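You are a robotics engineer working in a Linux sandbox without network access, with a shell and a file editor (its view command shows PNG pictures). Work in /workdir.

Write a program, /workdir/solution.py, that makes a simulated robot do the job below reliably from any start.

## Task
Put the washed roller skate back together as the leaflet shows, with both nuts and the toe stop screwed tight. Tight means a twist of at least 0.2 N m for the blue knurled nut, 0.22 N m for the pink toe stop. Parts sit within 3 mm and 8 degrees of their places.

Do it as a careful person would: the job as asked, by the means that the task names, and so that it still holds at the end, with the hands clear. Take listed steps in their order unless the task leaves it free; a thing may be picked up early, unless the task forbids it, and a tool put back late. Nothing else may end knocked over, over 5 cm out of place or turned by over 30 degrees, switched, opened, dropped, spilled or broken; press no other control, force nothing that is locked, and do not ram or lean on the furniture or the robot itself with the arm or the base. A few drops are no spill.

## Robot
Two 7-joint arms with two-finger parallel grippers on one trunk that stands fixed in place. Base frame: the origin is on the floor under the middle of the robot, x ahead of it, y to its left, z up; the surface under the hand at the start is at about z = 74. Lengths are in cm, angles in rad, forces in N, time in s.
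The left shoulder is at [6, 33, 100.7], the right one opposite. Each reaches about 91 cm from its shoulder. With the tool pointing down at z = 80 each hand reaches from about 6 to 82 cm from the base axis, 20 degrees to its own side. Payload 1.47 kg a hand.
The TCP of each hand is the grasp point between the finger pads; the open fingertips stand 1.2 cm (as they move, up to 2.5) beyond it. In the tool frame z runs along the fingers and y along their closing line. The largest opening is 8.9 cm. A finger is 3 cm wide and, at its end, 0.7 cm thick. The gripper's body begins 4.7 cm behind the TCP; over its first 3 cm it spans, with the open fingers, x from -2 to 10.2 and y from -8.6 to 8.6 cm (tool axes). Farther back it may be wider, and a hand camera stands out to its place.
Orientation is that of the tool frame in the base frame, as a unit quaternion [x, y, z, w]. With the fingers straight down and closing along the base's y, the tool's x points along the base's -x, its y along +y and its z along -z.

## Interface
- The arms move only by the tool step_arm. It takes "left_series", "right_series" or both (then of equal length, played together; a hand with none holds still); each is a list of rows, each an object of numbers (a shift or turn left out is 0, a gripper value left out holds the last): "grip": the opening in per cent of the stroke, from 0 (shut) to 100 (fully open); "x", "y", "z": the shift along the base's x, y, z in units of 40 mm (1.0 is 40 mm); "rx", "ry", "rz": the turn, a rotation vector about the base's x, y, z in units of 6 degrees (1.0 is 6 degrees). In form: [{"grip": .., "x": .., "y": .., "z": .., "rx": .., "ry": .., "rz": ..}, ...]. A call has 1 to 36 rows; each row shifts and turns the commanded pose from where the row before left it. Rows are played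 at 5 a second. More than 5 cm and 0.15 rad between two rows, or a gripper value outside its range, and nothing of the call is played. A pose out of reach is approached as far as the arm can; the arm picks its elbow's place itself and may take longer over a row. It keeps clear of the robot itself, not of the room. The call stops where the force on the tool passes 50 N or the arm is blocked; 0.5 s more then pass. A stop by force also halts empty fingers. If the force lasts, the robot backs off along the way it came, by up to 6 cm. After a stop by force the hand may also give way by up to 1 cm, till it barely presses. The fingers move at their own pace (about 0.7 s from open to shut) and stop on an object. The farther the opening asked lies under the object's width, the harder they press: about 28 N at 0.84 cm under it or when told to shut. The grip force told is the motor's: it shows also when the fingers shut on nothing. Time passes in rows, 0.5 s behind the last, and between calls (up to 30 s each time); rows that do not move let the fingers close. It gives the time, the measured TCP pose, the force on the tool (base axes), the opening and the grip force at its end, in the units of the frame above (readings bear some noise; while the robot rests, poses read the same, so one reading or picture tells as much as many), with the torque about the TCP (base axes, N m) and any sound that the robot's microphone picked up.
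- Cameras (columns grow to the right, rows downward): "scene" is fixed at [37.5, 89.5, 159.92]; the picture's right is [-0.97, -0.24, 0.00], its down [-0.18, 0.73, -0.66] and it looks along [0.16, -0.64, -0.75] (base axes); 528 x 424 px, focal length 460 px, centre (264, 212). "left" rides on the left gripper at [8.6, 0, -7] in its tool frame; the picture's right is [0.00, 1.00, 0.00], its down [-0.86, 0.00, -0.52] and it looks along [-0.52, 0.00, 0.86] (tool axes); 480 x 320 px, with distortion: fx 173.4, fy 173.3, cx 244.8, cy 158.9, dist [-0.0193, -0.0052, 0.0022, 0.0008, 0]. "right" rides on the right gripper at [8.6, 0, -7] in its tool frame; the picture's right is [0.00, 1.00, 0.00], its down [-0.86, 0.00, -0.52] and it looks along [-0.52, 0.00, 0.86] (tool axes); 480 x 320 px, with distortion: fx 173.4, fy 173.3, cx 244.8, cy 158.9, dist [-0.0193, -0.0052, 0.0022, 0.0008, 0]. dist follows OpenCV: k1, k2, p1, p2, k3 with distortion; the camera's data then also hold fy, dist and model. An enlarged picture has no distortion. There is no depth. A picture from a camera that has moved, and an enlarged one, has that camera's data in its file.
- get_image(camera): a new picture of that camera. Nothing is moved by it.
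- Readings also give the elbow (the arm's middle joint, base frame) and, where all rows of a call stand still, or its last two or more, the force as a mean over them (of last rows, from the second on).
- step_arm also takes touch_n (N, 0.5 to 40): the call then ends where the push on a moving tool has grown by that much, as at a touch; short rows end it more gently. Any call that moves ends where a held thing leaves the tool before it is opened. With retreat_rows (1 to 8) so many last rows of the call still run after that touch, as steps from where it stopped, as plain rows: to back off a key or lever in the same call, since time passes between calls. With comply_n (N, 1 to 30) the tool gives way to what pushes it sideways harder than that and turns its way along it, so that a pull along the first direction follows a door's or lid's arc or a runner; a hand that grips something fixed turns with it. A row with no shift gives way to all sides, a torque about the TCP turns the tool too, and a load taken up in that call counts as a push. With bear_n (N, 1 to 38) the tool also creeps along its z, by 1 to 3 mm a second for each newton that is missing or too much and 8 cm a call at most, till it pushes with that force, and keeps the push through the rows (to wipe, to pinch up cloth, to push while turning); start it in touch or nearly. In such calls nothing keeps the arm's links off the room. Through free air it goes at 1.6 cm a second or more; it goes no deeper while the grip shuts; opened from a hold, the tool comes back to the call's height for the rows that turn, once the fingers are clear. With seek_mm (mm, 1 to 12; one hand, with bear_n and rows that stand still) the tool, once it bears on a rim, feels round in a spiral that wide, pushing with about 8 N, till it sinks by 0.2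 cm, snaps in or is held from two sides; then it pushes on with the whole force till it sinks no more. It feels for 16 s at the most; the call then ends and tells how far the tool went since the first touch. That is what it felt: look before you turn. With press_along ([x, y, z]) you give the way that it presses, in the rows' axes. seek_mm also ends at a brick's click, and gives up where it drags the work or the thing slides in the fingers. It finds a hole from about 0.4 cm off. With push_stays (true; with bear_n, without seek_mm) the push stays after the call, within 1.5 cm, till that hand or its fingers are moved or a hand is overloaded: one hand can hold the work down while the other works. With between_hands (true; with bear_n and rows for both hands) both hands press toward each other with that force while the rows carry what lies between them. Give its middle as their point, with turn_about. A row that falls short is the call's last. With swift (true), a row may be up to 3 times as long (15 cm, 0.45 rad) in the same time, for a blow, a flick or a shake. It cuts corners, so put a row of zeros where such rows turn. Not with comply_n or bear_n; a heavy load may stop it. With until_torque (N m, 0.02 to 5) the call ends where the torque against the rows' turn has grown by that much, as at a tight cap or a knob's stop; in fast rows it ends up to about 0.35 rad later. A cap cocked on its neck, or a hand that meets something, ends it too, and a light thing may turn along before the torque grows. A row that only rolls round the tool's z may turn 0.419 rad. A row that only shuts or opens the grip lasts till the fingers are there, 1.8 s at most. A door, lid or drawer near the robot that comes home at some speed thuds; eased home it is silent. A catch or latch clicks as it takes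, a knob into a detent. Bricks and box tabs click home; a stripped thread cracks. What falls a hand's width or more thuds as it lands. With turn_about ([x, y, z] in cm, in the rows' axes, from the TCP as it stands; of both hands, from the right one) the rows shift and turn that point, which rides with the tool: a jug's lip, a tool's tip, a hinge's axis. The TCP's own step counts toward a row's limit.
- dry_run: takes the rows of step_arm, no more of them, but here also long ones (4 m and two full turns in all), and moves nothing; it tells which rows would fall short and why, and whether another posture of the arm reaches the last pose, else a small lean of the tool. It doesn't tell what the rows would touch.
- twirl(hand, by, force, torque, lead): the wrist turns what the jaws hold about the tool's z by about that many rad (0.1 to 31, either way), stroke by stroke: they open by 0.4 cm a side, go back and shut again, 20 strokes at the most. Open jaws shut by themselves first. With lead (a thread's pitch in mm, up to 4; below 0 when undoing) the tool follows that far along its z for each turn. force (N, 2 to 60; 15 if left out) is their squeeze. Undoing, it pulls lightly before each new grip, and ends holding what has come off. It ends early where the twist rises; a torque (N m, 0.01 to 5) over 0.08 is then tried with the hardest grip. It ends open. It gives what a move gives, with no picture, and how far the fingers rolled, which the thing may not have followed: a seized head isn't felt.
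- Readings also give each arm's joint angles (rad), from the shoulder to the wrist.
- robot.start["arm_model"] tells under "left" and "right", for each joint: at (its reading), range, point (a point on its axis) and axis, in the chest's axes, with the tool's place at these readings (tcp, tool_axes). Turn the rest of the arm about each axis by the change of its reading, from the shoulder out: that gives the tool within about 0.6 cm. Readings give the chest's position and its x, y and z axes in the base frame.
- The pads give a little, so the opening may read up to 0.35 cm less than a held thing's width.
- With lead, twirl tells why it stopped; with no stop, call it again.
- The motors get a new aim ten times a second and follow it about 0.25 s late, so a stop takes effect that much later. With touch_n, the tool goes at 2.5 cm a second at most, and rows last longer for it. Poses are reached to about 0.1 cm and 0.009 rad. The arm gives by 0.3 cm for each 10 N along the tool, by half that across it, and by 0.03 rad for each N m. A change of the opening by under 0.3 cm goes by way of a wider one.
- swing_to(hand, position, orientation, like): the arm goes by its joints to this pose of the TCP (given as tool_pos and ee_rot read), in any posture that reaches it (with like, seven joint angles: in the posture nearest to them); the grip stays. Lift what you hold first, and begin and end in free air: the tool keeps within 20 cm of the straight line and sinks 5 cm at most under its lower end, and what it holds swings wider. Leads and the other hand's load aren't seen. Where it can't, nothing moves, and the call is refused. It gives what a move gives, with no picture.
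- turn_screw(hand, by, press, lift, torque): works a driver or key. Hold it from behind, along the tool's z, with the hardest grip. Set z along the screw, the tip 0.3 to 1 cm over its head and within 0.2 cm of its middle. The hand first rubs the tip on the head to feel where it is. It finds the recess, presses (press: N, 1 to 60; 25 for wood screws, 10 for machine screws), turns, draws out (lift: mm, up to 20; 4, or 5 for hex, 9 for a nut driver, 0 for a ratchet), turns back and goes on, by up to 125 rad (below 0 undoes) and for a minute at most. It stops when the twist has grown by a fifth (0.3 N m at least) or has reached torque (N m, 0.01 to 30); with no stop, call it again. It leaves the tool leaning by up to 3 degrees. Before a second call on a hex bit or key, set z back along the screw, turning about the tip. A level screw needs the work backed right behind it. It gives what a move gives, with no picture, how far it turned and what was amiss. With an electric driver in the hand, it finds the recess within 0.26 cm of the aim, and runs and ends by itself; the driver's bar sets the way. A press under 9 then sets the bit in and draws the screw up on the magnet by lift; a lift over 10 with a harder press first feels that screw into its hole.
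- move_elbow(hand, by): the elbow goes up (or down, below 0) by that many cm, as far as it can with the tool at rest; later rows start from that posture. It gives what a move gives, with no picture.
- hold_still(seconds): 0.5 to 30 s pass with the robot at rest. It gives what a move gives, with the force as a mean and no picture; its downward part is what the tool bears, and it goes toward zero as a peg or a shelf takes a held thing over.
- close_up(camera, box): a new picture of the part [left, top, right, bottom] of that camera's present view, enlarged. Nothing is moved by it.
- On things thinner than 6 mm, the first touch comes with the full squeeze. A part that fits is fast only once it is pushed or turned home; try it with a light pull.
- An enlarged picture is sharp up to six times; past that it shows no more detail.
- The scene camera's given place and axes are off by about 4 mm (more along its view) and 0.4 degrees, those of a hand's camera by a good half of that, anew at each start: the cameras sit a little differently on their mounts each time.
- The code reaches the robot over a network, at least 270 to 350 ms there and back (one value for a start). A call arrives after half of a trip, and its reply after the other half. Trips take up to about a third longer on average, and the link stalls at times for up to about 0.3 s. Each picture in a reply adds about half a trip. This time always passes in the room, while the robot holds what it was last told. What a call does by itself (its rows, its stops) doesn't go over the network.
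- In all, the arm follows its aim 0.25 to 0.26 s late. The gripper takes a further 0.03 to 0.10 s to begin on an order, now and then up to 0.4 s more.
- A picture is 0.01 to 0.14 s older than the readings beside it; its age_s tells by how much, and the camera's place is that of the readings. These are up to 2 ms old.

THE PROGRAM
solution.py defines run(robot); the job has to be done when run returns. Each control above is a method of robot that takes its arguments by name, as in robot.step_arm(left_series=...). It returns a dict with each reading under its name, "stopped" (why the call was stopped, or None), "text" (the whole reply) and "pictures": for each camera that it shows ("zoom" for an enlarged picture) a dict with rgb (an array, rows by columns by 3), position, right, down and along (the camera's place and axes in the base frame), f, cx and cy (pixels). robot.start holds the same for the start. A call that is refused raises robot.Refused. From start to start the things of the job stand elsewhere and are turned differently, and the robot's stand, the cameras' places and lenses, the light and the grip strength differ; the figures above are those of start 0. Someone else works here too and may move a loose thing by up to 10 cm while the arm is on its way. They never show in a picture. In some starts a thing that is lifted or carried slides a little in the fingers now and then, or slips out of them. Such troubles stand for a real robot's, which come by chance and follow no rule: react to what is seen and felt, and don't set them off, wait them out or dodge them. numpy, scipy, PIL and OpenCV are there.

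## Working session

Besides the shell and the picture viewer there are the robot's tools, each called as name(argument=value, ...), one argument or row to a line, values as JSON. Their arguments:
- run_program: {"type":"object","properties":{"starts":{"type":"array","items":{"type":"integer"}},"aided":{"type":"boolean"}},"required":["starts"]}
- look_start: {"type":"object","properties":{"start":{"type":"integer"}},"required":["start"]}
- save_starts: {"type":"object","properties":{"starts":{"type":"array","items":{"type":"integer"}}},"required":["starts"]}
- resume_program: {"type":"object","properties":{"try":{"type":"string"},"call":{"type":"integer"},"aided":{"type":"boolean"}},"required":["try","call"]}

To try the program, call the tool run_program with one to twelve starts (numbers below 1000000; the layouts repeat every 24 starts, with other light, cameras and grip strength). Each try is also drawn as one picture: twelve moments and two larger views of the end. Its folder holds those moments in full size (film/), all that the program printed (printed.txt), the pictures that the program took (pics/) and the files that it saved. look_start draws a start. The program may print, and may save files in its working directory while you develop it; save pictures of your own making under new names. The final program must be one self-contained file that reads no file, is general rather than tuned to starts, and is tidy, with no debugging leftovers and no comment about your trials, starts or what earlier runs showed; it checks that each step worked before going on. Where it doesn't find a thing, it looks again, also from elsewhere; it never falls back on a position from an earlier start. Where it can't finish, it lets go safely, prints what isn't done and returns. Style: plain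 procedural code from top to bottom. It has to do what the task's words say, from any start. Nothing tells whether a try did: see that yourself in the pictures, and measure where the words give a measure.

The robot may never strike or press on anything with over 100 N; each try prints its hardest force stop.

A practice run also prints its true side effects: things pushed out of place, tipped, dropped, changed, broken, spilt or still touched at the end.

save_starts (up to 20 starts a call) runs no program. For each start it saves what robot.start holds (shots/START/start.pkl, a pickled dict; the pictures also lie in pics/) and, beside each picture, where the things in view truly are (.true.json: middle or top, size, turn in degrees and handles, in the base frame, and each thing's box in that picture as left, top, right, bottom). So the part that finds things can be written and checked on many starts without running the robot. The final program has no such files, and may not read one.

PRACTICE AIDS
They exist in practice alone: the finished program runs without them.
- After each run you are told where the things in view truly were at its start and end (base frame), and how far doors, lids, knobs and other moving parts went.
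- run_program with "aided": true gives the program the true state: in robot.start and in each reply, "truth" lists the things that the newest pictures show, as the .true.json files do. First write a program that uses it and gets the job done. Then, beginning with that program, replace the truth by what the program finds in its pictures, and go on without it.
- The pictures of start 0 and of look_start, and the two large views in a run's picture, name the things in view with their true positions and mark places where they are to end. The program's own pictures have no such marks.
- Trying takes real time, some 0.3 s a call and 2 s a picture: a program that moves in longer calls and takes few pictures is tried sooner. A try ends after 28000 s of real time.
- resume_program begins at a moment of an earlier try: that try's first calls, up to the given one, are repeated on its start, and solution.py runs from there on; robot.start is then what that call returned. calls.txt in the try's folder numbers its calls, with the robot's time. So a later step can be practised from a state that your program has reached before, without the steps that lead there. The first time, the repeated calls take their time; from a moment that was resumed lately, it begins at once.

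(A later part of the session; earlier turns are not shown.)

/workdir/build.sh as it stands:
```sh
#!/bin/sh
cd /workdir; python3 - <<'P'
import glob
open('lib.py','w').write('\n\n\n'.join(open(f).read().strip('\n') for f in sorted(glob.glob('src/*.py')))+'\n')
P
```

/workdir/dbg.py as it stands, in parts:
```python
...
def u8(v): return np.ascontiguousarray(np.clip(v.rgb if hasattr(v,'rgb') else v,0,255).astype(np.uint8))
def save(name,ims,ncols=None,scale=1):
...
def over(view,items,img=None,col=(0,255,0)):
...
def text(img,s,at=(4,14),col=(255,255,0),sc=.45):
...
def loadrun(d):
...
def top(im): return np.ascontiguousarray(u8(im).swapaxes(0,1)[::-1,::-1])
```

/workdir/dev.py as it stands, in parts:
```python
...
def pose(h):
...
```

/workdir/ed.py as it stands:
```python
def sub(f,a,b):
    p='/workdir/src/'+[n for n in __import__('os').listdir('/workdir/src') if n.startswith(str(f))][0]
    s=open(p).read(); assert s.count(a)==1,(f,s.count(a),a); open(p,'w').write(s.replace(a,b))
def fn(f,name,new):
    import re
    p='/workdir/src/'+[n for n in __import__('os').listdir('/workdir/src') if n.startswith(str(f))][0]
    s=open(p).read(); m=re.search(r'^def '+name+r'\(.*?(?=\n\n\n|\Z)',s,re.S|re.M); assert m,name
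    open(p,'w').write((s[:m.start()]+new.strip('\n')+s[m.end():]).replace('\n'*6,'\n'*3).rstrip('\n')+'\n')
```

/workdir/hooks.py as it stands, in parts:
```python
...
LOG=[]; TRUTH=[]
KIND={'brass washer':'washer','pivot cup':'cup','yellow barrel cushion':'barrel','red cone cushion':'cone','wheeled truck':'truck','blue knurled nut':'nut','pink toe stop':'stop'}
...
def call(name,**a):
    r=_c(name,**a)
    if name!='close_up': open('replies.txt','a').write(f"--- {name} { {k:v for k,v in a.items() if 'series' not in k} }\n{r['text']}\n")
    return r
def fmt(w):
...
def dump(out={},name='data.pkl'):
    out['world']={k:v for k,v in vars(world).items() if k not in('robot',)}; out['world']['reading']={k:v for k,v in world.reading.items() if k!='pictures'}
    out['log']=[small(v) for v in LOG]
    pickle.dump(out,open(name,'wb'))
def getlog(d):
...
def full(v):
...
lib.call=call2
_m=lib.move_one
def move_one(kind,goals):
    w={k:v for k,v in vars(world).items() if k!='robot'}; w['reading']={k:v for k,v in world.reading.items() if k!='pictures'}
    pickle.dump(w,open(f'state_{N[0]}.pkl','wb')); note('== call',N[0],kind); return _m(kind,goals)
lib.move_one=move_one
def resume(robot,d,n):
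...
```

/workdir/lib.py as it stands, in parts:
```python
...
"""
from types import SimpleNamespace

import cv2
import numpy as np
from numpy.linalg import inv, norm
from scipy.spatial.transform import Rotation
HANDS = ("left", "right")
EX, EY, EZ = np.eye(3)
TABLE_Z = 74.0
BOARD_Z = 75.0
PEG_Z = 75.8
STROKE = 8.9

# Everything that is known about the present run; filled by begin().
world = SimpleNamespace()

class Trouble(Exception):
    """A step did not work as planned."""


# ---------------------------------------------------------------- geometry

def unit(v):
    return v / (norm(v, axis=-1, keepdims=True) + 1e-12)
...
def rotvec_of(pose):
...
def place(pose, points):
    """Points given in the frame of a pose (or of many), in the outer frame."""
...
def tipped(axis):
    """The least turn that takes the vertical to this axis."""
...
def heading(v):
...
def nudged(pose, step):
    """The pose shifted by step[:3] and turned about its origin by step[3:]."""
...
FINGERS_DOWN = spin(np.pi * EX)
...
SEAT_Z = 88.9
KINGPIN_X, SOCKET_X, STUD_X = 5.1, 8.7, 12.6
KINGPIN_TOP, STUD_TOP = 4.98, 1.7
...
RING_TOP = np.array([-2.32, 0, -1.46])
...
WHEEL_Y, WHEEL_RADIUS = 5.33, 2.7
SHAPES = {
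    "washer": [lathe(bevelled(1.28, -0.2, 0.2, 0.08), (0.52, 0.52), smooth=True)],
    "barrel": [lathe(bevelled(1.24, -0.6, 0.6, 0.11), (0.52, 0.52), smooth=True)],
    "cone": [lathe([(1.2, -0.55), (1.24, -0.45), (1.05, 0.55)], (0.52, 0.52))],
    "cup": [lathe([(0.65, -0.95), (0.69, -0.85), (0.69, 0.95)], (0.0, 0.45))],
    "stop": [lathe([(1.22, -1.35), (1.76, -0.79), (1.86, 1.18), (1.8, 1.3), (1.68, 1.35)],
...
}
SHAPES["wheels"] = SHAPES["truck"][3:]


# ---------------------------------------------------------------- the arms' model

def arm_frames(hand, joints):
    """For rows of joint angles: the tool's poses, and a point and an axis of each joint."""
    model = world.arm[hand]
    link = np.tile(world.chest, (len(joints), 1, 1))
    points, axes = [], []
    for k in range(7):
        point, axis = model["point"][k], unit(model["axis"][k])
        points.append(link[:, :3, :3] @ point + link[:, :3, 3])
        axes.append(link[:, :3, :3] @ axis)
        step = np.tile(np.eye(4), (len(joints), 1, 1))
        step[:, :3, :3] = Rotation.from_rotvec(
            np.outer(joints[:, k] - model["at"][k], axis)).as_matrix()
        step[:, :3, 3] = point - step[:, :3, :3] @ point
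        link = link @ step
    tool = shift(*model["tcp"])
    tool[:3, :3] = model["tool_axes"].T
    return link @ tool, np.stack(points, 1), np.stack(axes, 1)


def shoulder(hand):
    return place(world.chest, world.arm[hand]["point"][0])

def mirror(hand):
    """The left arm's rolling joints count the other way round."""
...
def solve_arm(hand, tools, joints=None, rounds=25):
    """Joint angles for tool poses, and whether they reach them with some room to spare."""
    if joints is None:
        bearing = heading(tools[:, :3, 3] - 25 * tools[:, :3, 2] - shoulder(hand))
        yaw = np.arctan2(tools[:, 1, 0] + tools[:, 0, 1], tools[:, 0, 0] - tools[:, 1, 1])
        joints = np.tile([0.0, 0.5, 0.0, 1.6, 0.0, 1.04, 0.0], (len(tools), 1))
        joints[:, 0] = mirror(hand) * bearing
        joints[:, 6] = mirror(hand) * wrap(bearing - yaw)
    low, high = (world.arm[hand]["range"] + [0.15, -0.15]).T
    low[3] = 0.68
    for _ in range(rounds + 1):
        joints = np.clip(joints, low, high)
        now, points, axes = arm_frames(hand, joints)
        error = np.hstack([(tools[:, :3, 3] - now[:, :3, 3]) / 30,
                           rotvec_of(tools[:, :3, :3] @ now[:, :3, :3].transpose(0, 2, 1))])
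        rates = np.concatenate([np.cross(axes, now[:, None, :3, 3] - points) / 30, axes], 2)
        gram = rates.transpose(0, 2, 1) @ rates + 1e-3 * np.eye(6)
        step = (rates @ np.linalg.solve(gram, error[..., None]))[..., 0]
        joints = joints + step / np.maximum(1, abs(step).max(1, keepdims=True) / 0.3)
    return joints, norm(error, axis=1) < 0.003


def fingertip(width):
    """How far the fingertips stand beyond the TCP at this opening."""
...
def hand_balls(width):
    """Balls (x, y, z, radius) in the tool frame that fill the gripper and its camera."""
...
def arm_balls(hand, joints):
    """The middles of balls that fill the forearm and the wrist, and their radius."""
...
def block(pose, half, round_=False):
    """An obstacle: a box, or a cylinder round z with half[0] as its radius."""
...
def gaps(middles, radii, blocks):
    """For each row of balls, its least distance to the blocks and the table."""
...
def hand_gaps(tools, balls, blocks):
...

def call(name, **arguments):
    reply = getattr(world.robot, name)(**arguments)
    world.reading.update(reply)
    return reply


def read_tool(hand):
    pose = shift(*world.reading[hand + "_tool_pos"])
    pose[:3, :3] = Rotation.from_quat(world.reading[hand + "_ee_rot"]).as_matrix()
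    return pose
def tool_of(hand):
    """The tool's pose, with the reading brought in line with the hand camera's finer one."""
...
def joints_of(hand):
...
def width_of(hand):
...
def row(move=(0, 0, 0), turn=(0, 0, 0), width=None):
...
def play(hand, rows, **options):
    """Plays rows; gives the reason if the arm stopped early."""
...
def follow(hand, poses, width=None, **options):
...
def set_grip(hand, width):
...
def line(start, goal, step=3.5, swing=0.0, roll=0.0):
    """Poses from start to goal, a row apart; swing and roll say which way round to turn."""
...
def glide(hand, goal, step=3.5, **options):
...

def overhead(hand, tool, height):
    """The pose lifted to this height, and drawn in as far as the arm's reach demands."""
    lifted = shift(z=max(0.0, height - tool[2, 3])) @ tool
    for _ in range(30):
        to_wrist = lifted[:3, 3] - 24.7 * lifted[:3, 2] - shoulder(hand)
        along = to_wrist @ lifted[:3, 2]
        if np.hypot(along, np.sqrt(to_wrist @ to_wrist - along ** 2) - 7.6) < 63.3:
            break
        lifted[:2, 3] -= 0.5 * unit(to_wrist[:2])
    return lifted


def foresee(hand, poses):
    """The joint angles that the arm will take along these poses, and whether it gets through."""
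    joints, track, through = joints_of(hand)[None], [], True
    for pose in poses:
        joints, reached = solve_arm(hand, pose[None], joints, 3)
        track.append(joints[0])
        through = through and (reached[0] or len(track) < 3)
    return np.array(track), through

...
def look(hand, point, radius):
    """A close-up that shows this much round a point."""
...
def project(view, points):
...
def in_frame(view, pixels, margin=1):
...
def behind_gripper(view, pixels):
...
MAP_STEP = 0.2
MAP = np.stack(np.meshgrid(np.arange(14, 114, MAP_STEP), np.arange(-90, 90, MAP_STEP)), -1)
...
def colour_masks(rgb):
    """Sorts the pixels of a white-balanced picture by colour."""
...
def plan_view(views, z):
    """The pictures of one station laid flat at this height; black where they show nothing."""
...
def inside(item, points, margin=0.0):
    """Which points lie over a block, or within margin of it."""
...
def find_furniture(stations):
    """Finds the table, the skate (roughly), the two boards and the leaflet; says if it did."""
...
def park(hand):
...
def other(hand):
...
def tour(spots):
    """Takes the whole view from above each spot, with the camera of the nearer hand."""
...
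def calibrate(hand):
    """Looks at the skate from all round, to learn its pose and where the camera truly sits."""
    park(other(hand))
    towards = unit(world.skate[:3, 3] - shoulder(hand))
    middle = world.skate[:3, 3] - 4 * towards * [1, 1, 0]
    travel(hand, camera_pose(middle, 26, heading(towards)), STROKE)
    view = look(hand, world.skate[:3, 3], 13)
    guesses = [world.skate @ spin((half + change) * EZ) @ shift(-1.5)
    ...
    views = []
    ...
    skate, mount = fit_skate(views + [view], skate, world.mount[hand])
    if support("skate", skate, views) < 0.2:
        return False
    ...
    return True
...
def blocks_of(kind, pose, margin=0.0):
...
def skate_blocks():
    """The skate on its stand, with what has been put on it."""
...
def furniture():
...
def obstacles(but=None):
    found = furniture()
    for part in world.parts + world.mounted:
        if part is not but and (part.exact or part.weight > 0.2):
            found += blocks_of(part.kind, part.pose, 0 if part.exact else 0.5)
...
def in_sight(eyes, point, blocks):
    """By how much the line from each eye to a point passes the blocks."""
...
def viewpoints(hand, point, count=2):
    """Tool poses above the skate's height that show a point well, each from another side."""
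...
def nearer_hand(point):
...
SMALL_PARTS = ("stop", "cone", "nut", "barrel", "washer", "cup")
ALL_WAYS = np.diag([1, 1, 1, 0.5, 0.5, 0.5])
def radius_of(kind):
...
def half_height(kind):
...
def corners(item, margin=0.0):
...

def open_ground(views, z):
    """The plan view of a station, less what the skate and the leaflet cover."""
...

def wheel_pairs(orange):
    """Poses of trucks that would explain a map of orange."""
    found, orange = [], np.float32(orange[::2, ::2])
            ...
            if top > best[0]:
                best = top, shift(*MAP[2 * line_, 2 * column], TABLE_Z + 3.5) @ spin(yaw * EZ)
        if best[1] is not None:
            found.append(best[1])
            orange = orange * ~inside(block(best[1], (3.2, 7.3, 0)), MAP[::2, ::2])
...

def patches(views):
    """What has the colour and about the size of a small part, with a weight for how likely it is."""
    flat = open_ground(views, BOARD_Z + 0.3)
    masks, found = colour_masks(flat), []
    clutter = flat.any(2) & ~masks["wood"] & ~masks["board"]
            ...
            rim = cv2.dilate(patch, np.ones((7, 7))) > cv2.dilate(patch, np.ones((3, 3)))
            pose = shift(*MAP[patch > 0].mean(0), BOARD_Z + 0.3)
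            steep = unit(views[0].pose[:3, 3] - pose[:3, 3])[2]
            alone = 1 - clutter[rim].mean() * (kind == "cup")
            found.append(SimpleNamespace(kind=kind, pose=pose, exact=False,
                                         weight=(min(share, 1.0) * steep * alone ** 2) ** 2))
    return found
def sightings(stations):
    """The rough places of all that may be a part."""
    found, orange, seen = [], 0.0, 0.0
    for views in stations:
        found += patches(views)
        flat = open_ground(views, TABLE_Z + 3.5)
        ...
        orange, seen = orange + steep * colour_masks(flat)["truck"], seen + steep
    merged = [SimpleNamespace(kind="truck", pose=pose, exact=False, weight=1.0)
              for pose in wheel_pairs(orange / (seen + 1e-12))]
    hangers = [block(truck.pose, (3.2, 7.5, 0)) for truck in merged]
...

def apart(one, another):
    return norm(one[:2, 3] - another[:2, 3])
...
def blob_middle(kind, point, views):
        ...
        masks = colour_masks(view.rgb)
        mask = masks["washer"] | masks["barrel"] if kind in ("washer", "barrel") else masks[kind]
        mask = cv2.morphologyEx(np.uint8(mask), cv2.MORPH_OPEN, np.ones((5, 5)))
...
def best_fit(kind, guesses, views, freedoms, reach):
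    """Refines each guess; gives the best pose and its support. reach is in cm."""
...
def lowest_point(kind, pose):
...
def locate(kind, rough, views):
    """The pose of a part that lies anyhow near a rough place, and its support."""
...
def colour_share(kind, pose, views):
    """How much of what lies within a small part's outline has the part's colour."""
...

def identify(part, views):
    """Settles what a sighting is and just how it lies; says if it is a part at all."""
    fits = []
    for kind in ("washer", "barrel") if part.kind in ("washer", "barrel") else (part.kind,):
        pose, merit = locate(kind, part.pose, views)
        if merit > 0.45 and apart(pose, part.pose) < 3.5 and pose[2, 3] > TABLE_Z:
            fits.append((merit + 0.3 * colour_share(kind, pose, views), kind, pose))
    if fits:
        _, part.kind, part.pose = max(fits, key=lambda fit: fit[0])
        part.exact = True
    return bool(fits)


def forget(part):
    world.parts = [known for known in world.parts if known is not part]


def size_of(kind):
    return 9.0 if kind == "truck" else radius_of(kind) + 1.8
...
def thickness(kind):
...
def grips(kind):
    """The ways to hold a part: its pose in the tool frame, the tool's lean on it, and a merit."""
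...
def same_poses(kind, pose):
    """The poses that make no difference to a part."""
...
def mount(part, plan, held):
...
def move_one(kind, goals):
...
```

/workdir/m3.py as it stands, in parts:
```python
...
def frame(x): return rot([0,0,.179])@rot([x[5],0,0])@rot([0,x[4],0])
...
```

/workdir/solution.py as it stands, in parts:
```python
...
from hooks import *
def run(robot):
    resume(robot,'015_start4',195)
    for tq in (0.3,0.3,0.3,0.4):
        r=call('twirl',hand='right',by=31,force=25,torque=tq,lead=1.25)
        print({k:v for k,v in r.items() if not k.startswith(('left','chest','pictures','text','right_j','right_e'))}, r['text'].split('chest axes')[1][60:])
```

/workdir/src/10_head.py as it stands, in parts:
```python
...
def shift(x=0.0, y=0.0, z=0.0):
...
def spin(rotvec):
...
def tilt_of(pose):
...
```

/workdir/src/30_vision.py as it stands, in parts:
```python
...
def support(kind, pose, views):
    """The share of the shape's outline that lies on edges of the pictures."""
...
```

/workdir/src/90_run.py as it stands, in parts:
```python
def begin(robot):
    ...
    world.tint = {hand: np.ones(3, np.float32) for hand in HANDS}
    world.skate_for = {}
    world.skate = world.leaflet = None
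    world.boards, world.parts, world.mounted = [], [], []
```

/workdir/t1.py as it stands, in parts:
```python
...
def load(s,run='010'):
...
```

```bash
cd /workdir && cat > t10.py <<'P'
from hooks import *
rng=np.random.default_rng(0)
def setup(s):
    D=loadrun(f'013_start{s}'); world.parts=[]; world.mounted=[]; [setattr(v,"pose",v.tool@world.mount[v.hand]) for v in sum(D["stations"],[])]; sk=world.skate; find_furniture(D["stations"]); world.skate=sk
    for t,V in D['parts']:
        k=KIND[t['name']]; c=np.array(t['centre'])
        p=SimpleNamespace(kind=k,pose=shift(*(c[:2]+rng.normal(0,.4,2)),75.3),exact=False,weight=1,V=V,t=t)
        if k=='truck': p.pose=min([f for f in sightings([[v] for v in V]) if f.kind=='truck'],key=lambda f:apart(f.pose,p.pose)).pose
        ok=identify(p,V); world.parts.append(p)
    return D
def mapdraw(D,i):
    im=u8(plan_view(D['stations'][i],75))
    for b in obstacles():
        c=np.int32((corners(b)[:,:2]-MAP[0,0])/MAP_STEP); cv2.polylines(im,[cv2.convexHull(c)],True,(0,255,0),1)
    return top(im)[50:400,200:650]
if __name__=='__main__':
    D=setup(13); p=[p for p in world.parts if p.kind=='cone' and p.pose[0,3]>60][0]; print(p.t,p.pose[:3],world.skate[:3,3])
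    ims=[over(v,[('cone',p.pose)]) for v in p.V]+[mapdraw(D,1)]
    D=setup(7); p=[p for p in world.parts if p.kind=='truck' and p.pose[0,3]>70][0]; print(p.t,p.pose[:3],world.skate[:3,3],world.leaflet.pose[:3,3]); ims.append(mapdraw(D,1))
    save('a.png',ims,2)
P
python3 t10.py
```

```text
{'name': 'red cone cushion', 'centre': [65.9, 18.0, 74.5], 'size': [2.5, 2.4, 1.1], 'yaw': -92.0, 'tilt': 180, 'foot_top_z': [74.0, 75.1]} [[ 1.    0.    0.   65.87]
 [ 0.   -1.   -0.   18.02]
 [ 0.    0.   -1.   74.55]] [57.9 14.8 89. ]
{'name': 'wheeled truck', 'centre': [76.4, 11.1, 76.6], 'size': [6.4, 13.6, 6.4], 'yaw': -163.0, 'tilt': 19, 'foot_top_z': [72.1, 81.0]} [[-0.9   0.27  0.34 76.24]
 [-0.28 -0.96  0.03 11.01]
 [ 0.33 -0.06  0.94 77.18]] [63.06  4.86 89.  ] [95.11  1.77 86.43]
```

View /workdir/v/a.png

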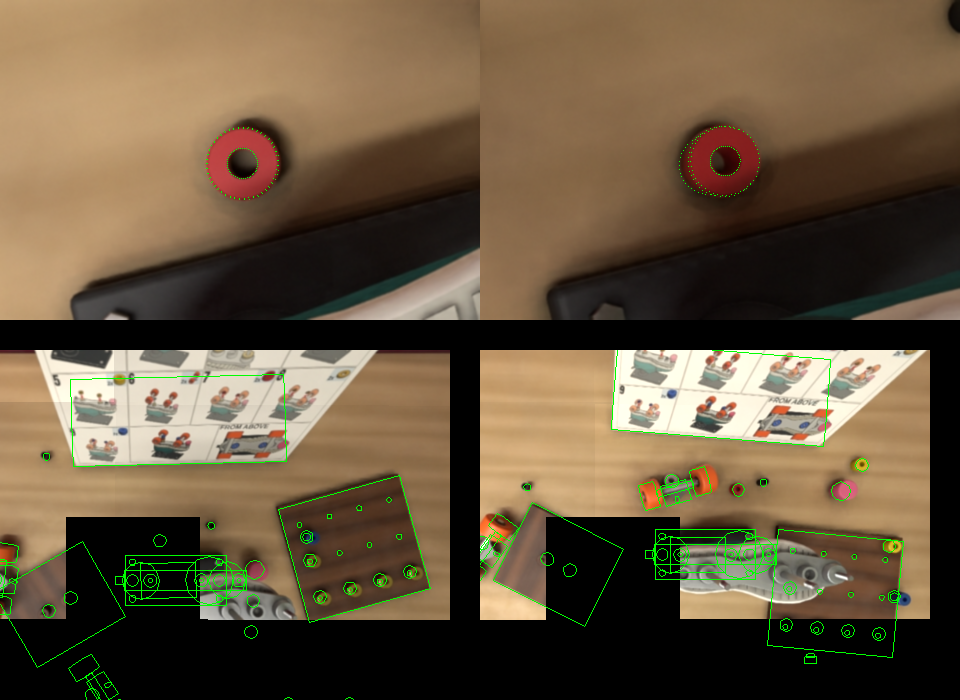

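```bash
cd /workdir && cat > t11.py <<'P'
from t10 import *
def why(p,poses=None):
    kind=p.kind; held,leans,merits=grips(kind); blocks=obstacles(p)
    poses=same_poses(kind,p.pose if tilt_of(p.pose)<2.1 else p.pose@spin(np.pi*EX))
    T=(poses@inv(held)[:,None]).reshape(-1,4,4); L=np.repeat(leans,len(poses))
    balls=hand_balls(thickness(kind)+.7); g=hand_gaps(T,balls,blocks)
    up=np.min([hand_gaps(shift(z=z)@T@shift(z=-3.5),balls,blocks) for z in (0,2,4,7,10,14)],0)
    for h in HANDS:
        J,r=solve_arm(h,T); r2=solve_arm(h,shift(z=1)@T@shift(z=-3.5),J,5)[1]; ag=gaps(*arm_balls(h,J),blocks)
        print(h,[(round(np.degrees(l)),int(((g>.06)&(L==l)).sum()),int(((g>.06)&r&(L==l)).sum()),int(((g>.06)&r&r2&(ag>.5)&(L==l)).sum()),int(((g>.06)&(up>.06)&r&r2&(ag>.5)&(L==l)).sum())) for l in np.unique(L)])
D=setup(13); p=[p for p in world.parts if p.kind=='cone' and p.pose[0,3]>60][0]
why(p)
world.mounted=[SimpleNamespace(kind='truck',pose=world.skate@g,exact=True) for g in STEPS[4][2]]
why(p)
D=setup(7); p=[p for p in world.parts if p.kind=='truck' and p.pose[0,3]>70][0]; why(p)
print(world.arm['left']['range'])
P
python3 t11.py
```

```text
left [(-60, 0, 0, 0, 0), (-50, 8, 2, 1, 1), (-40, 9, 1, 1, 1), (-30, 2, 1, 1, 1), (-20, 0, 0, 0, 0), (-10, 0, 0, 0, 0), (0, 0, 0, 0, 0), (10, 2, 2, 2, 2), (20, 26, 26, 17, 17), (30, 9, 2, 2, 2), (40, 9, 1, 1, 1), (50, 0, 0, 0, 0), (60, 0, 0, 0, 0)]
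right [(-60, 0, 0, 0, 0), (-50, 8, 0, 0, 0), (-40, 9, 0, 0, 0), (-30, 2, 0, 0, 0), (-20, 0, 0, 0, 0), (-10, 0, 0, 0, 0), (0, 0, 0, 0, 0), (10, 2, 0, 0, 0), (20, 26, 0, 0, 0), (30, 9, 0, 0, 0), (40, 9, 0, 0, 0), (50, 0, 0, 0, 0), (60, 0, 0, 0, 0)]
left [(-60, 0, 0, 0, 0), (-50, 7, 1, 0, 0), (-40, 5, 1, 1, 0), (-30, 1, 1, 0, 0), (-20, 0, 0, 0, 0), (-10, 0, 0, 0, 0), (0, 0, 0, 0, 0), (10, 0, 0, 0, 0), (20, 8, 8, 1, 0), (30, 8, 1, 0, 0), (40, 9, 1, 1, 0), (50, 0, 0, 0, 0), (60, 0, 0, 0, 0)]
right [(-60, 0, 0, 0, 0), (-50, 7, 0, 0, 0), (-40, 5, 0, 0, 0), (-30, 1, 0, 0, 0), (-20, 0, 0, 0, 0), (-10, 0, 0, 0, 0), (0, 0, 0, 0, 0), (10, 0, 0, 0, 0), (20, 8, 0, 0, 0), (30, 8, 0, 0, 0), (40, 9, 0, 0, 0), (50, 0, 0, 0, 0), (60, 0, 0, 0, 0)]
left [(-60, 0, 0, 0, 0), (-50, 0, 0, 0, 0), (-40, 0, 0, 0, 0), (-30, 1, 0, 0, 0), (-20, 3, 1, 0, 0), (-10, 4, 0, 0, 0), (0, 3, 0, 0, 0), (10, 3, 0, 0, 0), (20, 0, 0, 0, 0), (30, 0, 0, 0, 0), (40, 0, 0, 0, 0), (50, 0, 0, 0, 0), (60, 0, 0, 0, 0)]
right [(-60, 0, 0, 0, 0), (-50, 0, 0, 0, 0), (-40, 0, 0, 0, 0), (-30, 1, 0, 0, 0), (-20, 3, 0, 0, 0), (-10, 4, 0, 0, 0), (0, 3, 0, 0, 0), (10, 3, 0, 0, 0), (20, 0, 0, 0, 0), (30, 0, 0, 0, 0), (40, 0, 0, 0, 0), (50, 0, 0, 0, 0), (60, 0, 0, 0, 0)]
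[[-3.05  3.05]
 [-2.02  2.06]
 [-3.05  3.05]
 [-0.05  3.16]
 [-3.05  3.05]
 [-1.66  3.11]
 [-3.05  3.05]]
```

```bash
cd /workdir && sed -n '/call 97/,/call 168/p;/call 198/,/call 224/p;/call 253/,/call 299/p' runs/015_start1/log.txt | grep -E 'in hand|line up|PLAN' | cut -c1-110 | sed 's/in hand //; s/line up/  LU/'
```

```text
177 #69 PLAN washer [43.3 -18.6 76] 0 left 0 [.00 -.00 2.24] 1.30 3.50 5.00 [58.02 19.82 89.1]
204 #73 washer [-.06 .01 .04] [-.00 -2 .00] 0.88 flat [-.02 .01] 0.87
208 #74 washer [.05 -.00 -.05] [.00 -.90 .00] 0.87 flat [-.00 .00] 0.83
208 #74   LU [.03 .15 -.33] [.10 .00 .00]
209 #75 washer [.04 -.00 -.04] [.00 -1 -.00] 0.87 flat [.00 .00] 0.85
209 #75   LU [-.06 -.03 -.06] [.10 .20 -.00]
211 #76 washer [.05 -.00 -.05] [.00 -.90 -.00] 0.88 flat [-.00 -.00] 0.84
211 #76   LU [.03 -.09 -.07] [.10 .20 .00]
212 #77 washer [.06 -.00 -.06] [-.00 -.80 -.00] 0.88 flat [-.00 -.00] 0.84
212 #77   LU [.02 .05 .05] [-.30 -.10 .00]
214 #78 washer [.05 -.00 -.05] [-.00 -.90 .00] 0.87 flat [.00 -.00] 0.83
214 #78   LU [-.05 -.04 -.06] [.00 .30 .00]
216 #79 washer [.05 -.00 -.05] [-.00 -.80 -.00] 0.86 flat [.00 .00] 0.84
216 #79   LU [.01 -.03 .07] [.10 -.50 -.00]
247 #85 PLAN washer [43.4 .04 76] 0 left 0 [.00 -.00 2.24] 1.30 3.50 5.00 [58.03 9.62 89.1]
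272 #89 washer [.05 .02 -.03] [-.00 -1.3 -.00] 0.89 flat [.01 .02] 0.87
275 #90 washer [.06 -.00 -.07] [-.00 -1.1 -.00] 0.88 flat [-.00 -.00] 0.81
275 #90   LU [.02 -.23 -.51] [-.30 -.10 -.00]
277 #91 washer [.06 -.00 -.06] [.00 -1.2 -.00] 0.87 flat [.00 -.00] 0.82
277 #91   LU [-.09 .12 -.01] [.10 .20 -.00]
278 #92 washer [.07 -.00 -.07] [.00 -1.1 -.00] 0.87 flat [.00 .00] 0.81
278 #92   LU [-.00 .05 .01] [-.30 -.20 -.00]
450 #111 PLAN cup [77.78 -.52 74.95] 0 left -20 [.26 -.00 2.62] 1.30 3.50 4.70 [58.02 23.42 89]
476 #115 cup [-.08 .01 .09] [.00 -.30 .00] 0.87 flat [.00 .00] 0.85
481 #116 cup [-.06 .00 .06] [-.00 -.30 -.00] 0.83 flat [-.00 .00] 0.82
481 #116   LU [-.19 .18 -.38] [-.20 .10 -.00]
482 #117 cup [-.07 .00 .08] [.00 -.30 .00] 0.83 flat [-.00 -.00] 0.81
482 #117   LU [.03 -.04 -.10] [-.20 .10 -.00]
553 #134 PLAN barrel [71.78 -2.26 74.6] 0 right -10 [-.45 -.00 2.14] 1.30 3.50 4.60 [57.98 9.71 89.9]
568 #138 barrel [-.01 .00 .02] [-.00 -.10 .00] 0.90 flat [.01 .00] 0.89
571 #139 barrel [-.01 .00 -.00] [.00 -.90 -.00] 0.88 flat [-.00 -.00] 0.87
571 #139   LU [-.01 .04 -.28] [-.50 .20 -.00]
594 #143 PLAN barrel [57.97 -30.08 74.6] 0 right -20 [-.90 -.00 2.14] 1.30 3.50 4.30 [57.96 19.91 89.9]
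608 #147 barrel [-.09 .01 .10] [-.00 .40 -.00] 0.89 flat [.00 .01] 0.84
614 #148 barrel [-.04 .00 .04] [.00 -.70 -.00] 0.86 flat [.00 .00] 0.85
614 #148   LU [-.12 -.17 -.53] [-.00 .30 .00]
616 #149 barrel [-.04 -.00 .03] [-.00 -.70 .00] 0.88 flat [-.00 -.00] 0.88
616 #149   LU [-.01 -.03 -.00] [-.00 -.40 .00]
```

```bash
cd /workdir && python3 - <<'P'
from hooks import *
L=getlog('015_start4')
idx=[86,111,123,133,143,153,163,185,210]
for i in idx:
    v=full(L[i]); k,p=v.marks[0]; pose,m=best_fit(k,[p],[v],ALL_WAYS[:2],.3)
    print(i,k,round(support(k,p,[v]),2),(pose-p)[:2,3],round(m,2),round(colour_share(k,pose,[v]),2)); v.marks=[(k,pose)]
save('a.png',[text(over(L[i],L[i].marks),f'#{i}') for i in idx],3,.8)
P
```

```text
86 washer 0.65 [-0.    0.01] 0.67 0.65
111 stop 0.86 [-0.  0.] 0.87 0.75
123 cup 0.51 [-0.02  0.  ] 0.59 0.81
133 cup 0.25 [-0.07  0.01] 0.56 0.52
143 barrel 0.58 [-0.    0.02] 0.65 0.44
153 barrel 0.38 [ 0.04 -0.07] 0.64 0.47
163 truck 0.33 [ 0.1  -0.16] 0.55 0.46
185 cone 0.49 [-0.05  0.01] 0.64 0.52
210 washer 0.25 [ 0.1  -0.03] 0.35 0.17
```

View /workdir/v/a.png

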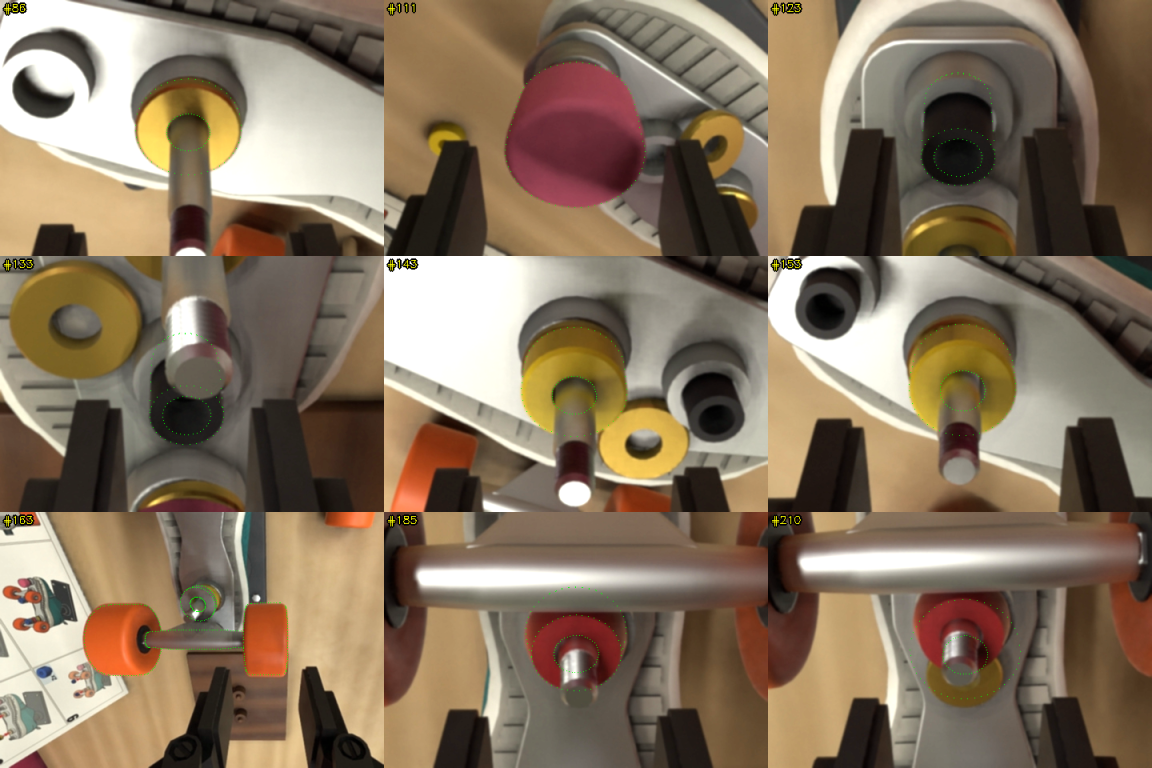

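```bash
cd /workdir && cp -r src src_v1 && python3 - <<'P'
from ed import *
sub(10,'''import numpy as np
from numpy.linalg''','''import numpy as np
from numpy.linalg''')
fn(20,'call','''
def call(name, **arguments):
    try:
        reply = getattr(world.robot, name)(**arguments)
    except world.robot.Refused as refusal:
        raise Trouble("%s was refused: %s" % (name, refusal)) from refusal
    world.reading.update(reply)
    return reply
''')
fn(20,'overhead','''
def overhead(hand, tool, height):
    """The pose lifted to this height, and drawn in as far as the arm's reach demands."""
    lifted = shift(z=max(0.0, height - tool[2, 3])) @ tool
    for _ in range(60):
        to_wrist = lifted[:3, 3] - WRIST * lifted[:3, 2] - shoulder(hand)
        along = to_wrist @ lifted[:3, 2]
        if np.hypot(along, np.sqrt(to_wrist @ to_wrist - along ** 2) - 7.6) < 63.3:
            break
        lifted[:2, 3] -= 0.25 * unit(to_wrist[:2])
    return lifted


def climb(hand, tool, height):
    """Poses that lead up from the tool's to this height."""
    poses = [tool]
    for z in np.linspace(tool[2, 3], height, 2 + int(max(0, height - tool[2, 3]) / 3.2))[1:]:
        poses += line(poses[-1], overhead(hand, tool, z))[1:]
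    return poses if height > tool[2, 3] else [tool]
''')
fn(20,'travel','''
def judge_route(hand, poses, balls, blocks):
    """A route with the room along each of its rows, its merit and the posture that it ends in."""
    track, through = foresee(hand, poses)
    middles = place(np.array(poses), balls[:, :3])
    middles = np.linspace(middles[:-1], middles[1:], 5, axis=1)
    room = np.minimum(gaps(middles, balls[:, 3], blocks),
                      gaps(*arm_balls(hand, track[1:]), blocks)[:, None])
    wanted = 2.0
    for end in (0, -1):
        away = norm((middles - middles[end, end])[..., :2], axis=-1).max(-1)
        wanted = np.minimum(wanted, min(room[end, end], 1.0) + 0.6 * away)
    return SimpleNamespace(poses=poses, room=room.min(1), joints=track[-1],
                           merit=(room - wanted).min() - (0 if through else 1.5),
                           clear=room.min() > min(0.1, room[0, 0], room[-1, -1]) - 0.1)


def best_route(hand, goal, width):
    """The way to a pose: straight if that is clear, and else over the skate."""
    blocks, start = obstacles(), tool_of(hand)
    plain = solve_arm(hand, goal[None])[0][0]
    bearings = [heading(p[:3, 3] - WRIST * p[:3, 2] - shoulder(hand)) for p in (start, goal)]
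    roll = mirror(hand) * (plain[6] - joints_of(hand)[6])
    balls = np.vstack([hand_balls(width_of(hand)), world.load[hand],
                       hand_balls(width_of(hand) if width is None else width)])
    hanging = max((balls[:, 3] - balls[:, :3] @ p[2, :3]).max() for p in (start, goal))
    up, down = (climb(hand, pose, SEAT_Z + 8.6 + hanging) for pose in (start, goal))
    routes = []
    for first, last in ((1, 1), (1, None), (None, 1), (None, None)):
        across = line(up[:first][-1], down[:last][-1], 3.5, bearings[1] - bearings[0], roll)
        poses = up[:first] + across + down[:last][::-1]
        routes.append(judge_route(hand, poses[first:len(poses) - (last or 0)], balls, blocks))
        if routes[-1].merit > -0.1:
            break
    route = max(routes, key=lambda route: route.merit)
    route.winding = abs(route.joints[2] - plain[2])
    return route


def drive(hand, route, width):
    """Follows a route, slowly where it is narrow."""
    if not route.clear:
        raise Trouble("the arm has no clear way")
    poses = route.poses[:1]
    for pose, room in zip(route.poses[1:], route.room):
        poses += line(poses[-1], pose, 1.8)[1:] if room < 1.8 else [pose]
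    stopped = follow(hand, poses, width)
    if stopped:
        raise Trouble("the arm " + stopped)


def unwind(hand):
    """Takes the arm back to its plain posture, with the elbow up and the tool where it is."""
    tool = read_tool(hand)
    plain, reached = solve_arm(hand, tool[None])
    if reached[0]:
        with suppress(Trouble):
            call("swing_to", hand=hand, position=tool[:3, 3].tolist(), like=plain[0].tolist(),
                 orientation=Rotation.from_matrix(tool[:3, :3]).as_quat().tolist())
    note("unwind", hand, reached[0], joints_of(hand) - plain[0])


def travel(hand, goal, width=None):
    """Moves the tool through free air."""
    route = best_route(hand, goal, width)
    if route.winding > (1.0 if len(world.load[hand]) else 0.4):
        drive(hand, best_route(hand, overhead(hand, goal, SEAT_Z + 17), width), width)
        unwind(hand)
        route = best_route(hand, goal, width)
    note("route", hand, len(route.poses), route.merit, route.room.min(), route.winding) if route.merit < -0.1 else 0
    drive(hand, route, width)
    miss = inv(goal) @ tool_of(hand)
    if norm(miss[:3, 3]) > 0.9 or norm(rotvec_of(miss)) > 0.08:
        raise Trouble("the arm fell short of its goal")
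''')
sub(10,'from types import SimpleNamespace','from contextlib import suppress\nfrom types import SimpleNamespace')
sub(10,'STROKE = 8.9\n','STROKE = 8.9\nWRIST = 24.7  # how far the wrist lies behind the TCP\n')
sub(20,'tools[:, :3, 3] - 25 * tools','tools[:, :3, 3] - WRIST * tools')
sub(10,'''class Trouble(Exception):
    """A step did not work as planned."""
''','''class Trouble(Exception):
    """A step did not work as planned."""


def note(*words):
    pass
''')
sub(10,'''SHAPES["wheels"] = SHAPES["truck"][3:]
''','''SHAPES["wheels"] = SHAPES["truck"][3:]


def on_kingpins(z):
    return [shift(KINGPIN_X, 0, z), shift(-KINGPIN_X, 0, z)]


# The leaflet's steps: a name, the kind of part, and its places in the skate's frame.
STEPS = [("lower washers", "washer", [shift(STUD_X, 0, 0.2)] + on_kingpins(0.2)),
         ("toe stop", "stop", [shift(STUD_X, 0, 1.75)]),
         ("pivot cups", "cup", [shift(SOCKET_X, 0, 0.1), shift(-SOCKET_X, 0, 0.1)]),
         ("yellow cushions", "barrel", on_kingpins(1.0)),
         ("trucks", "truck", [spin(half * EZ) @ shift(KINGPIN_X, 0, 2.2) @ shift(*-RING_TOP)
                              for half in (0, np.pi)]),
         ("red cushions", "cone", on_kingpins(2.75)),
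         ("upper washers", "washer", on_kingpins(3.5)),
         ("nuts", "nut", on_kingpins(4.6))]


def places_of(kind):
    return [goal for _, step_kind, goals in STEPS for goal in goals if step_kind == kind]


def open_places(goals):
    return [goal for goal in goals if not any(part.goal is goal for part in world.mounted)]
''')
sub(40,'views) < 0.2:','views) < 0.45:')
sub(40,'''    if support("skate", skate, views) < 0.45:''','''    note("calibrated", hand, skate[:2, 3], support("skate", skate, views))
    if support("skate", skate, views) < 0.45:''')

# ---- parts
sub(50,'''    for part in world.parts + world.mounted:
        if part is not but''','''    for part in world.parts:
        if part is not but''')
fn(50,'open_ground','''
def sighting(kind, pose, weight):
    """Something that may be a part, with a weight for how likely that is."""
    return SimpleNamespace(kind=kind, pose=pose, weight=weight, exact=False, failures=0, unseen=None)


def uncovered(views, z, blocks):
    """The plan view of a station, less what these blocks cover."""
    flat, eye = plan_view(views, z), views[0].pose[:3, 3]
    for item in blocks:
        rays = corners(item, 0.15) - eye
        shadow = eye + rays * (z - eye[2]) / np.minimum(rays[:, 2:], -1)
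        cells = np.int32(np.round((shadow[:, :2] - MAP[0, 0]) / MAP_STEP))
        cv2.fillConvexPoly(flat, cv2.convexHull(cells), (0, 0, 0))
    return flat


def open_ground(views, z):
    flat = uncovered(views, z, skate_blocks() + [world.leaflet])
    return flat * inside(world.table, MAP, -1.5)[..., None]
''')
sub(50,'def wheel_pairs(orange):\n    """Poses of trucks that would explain a map of orange."""','def wheel_pairs(orange, z):\n    """The trucks that would explain a map of orange."""')
sub(50,'TABLE_Z + 3.5) @ spin(yaw * EZ)','z) @ spin(yaw * EZ)')
sub(50,'found.append(best[1])','found.append(sighting("truck", best[1], 1.0))')
sub(50,'''def patches(views):
    """What has the colour and about the size of a small part, with a weight for how likely it is."""
    flat = open_ground(views, BOARD_Z + 0.3)
''','''def patches(flat, z, eye):
    """What has the colour and about the size of a small part in a plan view."""
''')
sub(50,'.mean(0), BOARD_Z + 0.3)','.mean(0), z)')
sub(50,'unit(views[0].pose[:3, 3] - pose[:3, 3])[2]','unit(eye - pose[:3, 3])[2]')
sub(50,'''            found.append(SimpleNamespace(kind=kind, pose=pose, exact=False,
                                         weight=(min(share, 1.0) * steep * alone ** 2) ** 2))''','''            found.append(sighting(kind, pose, (min(share, 1.0) * steep * alone ** 2) ** 2))''')
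sub(50,'found += patches(views)','found += patches(open_ground(views, BOARD_Z + 0.3), BOARD_Z + 0.3, views[0].pose[:3, 3])')
sub(50,'''    merged = [SimpleNamespace(kind="truck", pose=pose, exact=False, weight=1.0)
              for pose in wheel_pairs(orange / (seen + 1e-12))]''','''    merged = wheel_pairs(orange / (seen + 1e-12), TABLE_Z + 3.5)''')
sub(50,'''"""The rough places of all that may be a part."""''','''"""The rough places of all that may be a part on the table."""''')
sub(50,'''def apart(one, another):''','''def strays(view):
    """The rough places of all that may be a loose part on top of the skate."""
    small, trucks = [], []
    for part in world.mounted:
        (trucks if part.kind == "truck" else small).extend(blocks_of(part.kind, part.pose))
    sole = block(world.skate @ shift(1.5), (13, 4.5, 0))
    low = uncovered([view], SEAT_Z, small) * inside(sole, MAP)[..., None]
    high = colour_masks(uncovered([view], SEAT_Z + 3, trucks))["truck"] * inside(sole, MAP, 6)
    return patches(low, SEAT_Z, view.pose[:3, 3]) + wheel_pairs(high, SEAT_Z + 3)


def apart(one, another):''')
fn(50,'alike','''
def lookalikes(kind):
    return ("washer", "barrel") if kind in ("washer", "barrel") else (kind,)


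def alike(one, another, distance):
    return (one.kind in lookalikes(another.kind) and apart(one.pose, another.pose) < distance
            and abs(one.pose[2, 3] - another.pose[2, 3]) < 6)
''')
sub(50,'''mask = masks["washer"] | masks["barrel"] if kind in ("washer", "barrel") else masks[kind]''','''mask = np.any([masks[key] for key in lookalikes(kind)], 0)''')
fn(50,'identify','''
def identify(part, views):
    """Settles what a sighting is and just how it lies; says if it is a part at all."""
    fits = []
    for kind in lookalikes(part.kind):
        pose, merit = locate(kind, part.pose, views)
        colour = colour_share(kind, pose, views)
        note("  identify", kind, part.weight, pose[:3, 3], round(np.degrees(tilt_of(pose))), merit, colour)
        if (merit > 0.42 and merit + 0.3 * colour > 0.55 and apart(pose, part.pose) < 3.5
                and pose[2, 3] > TABLE_Z):
            fits.append((merit + 0.3 * colour, kind, pose))
    if fits:
        _, part.kind, part.pose = max(fits, key=lambda fit: fit[0])
        part.exact = True
        for view in views: view.marks = [(part.kind, part.pose)]
    return bool(fits)
''')
sub(50,'''def size_of(kind):''','''def remember(found):
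    """Adds the sightings that are new; gives them."""
    new = [part for part in found
           if not any(alike(known, part, size_of(part.kind) / 2) for known in world.parts)]
    world.parts += new
    return new


def size_of(kind):''')
fn(50,'inspect','''
def well_shown(part, views):
    point = part.pose[:3, 3]
    eyes = np.array([view.pose[:3, 3] for view in views])
    return in_sight(eyes, point, furniture()).min() > 0.7 and all(
        in_frame(view, project(view, point), 40) and not behind_gripper(view, project(view, point))
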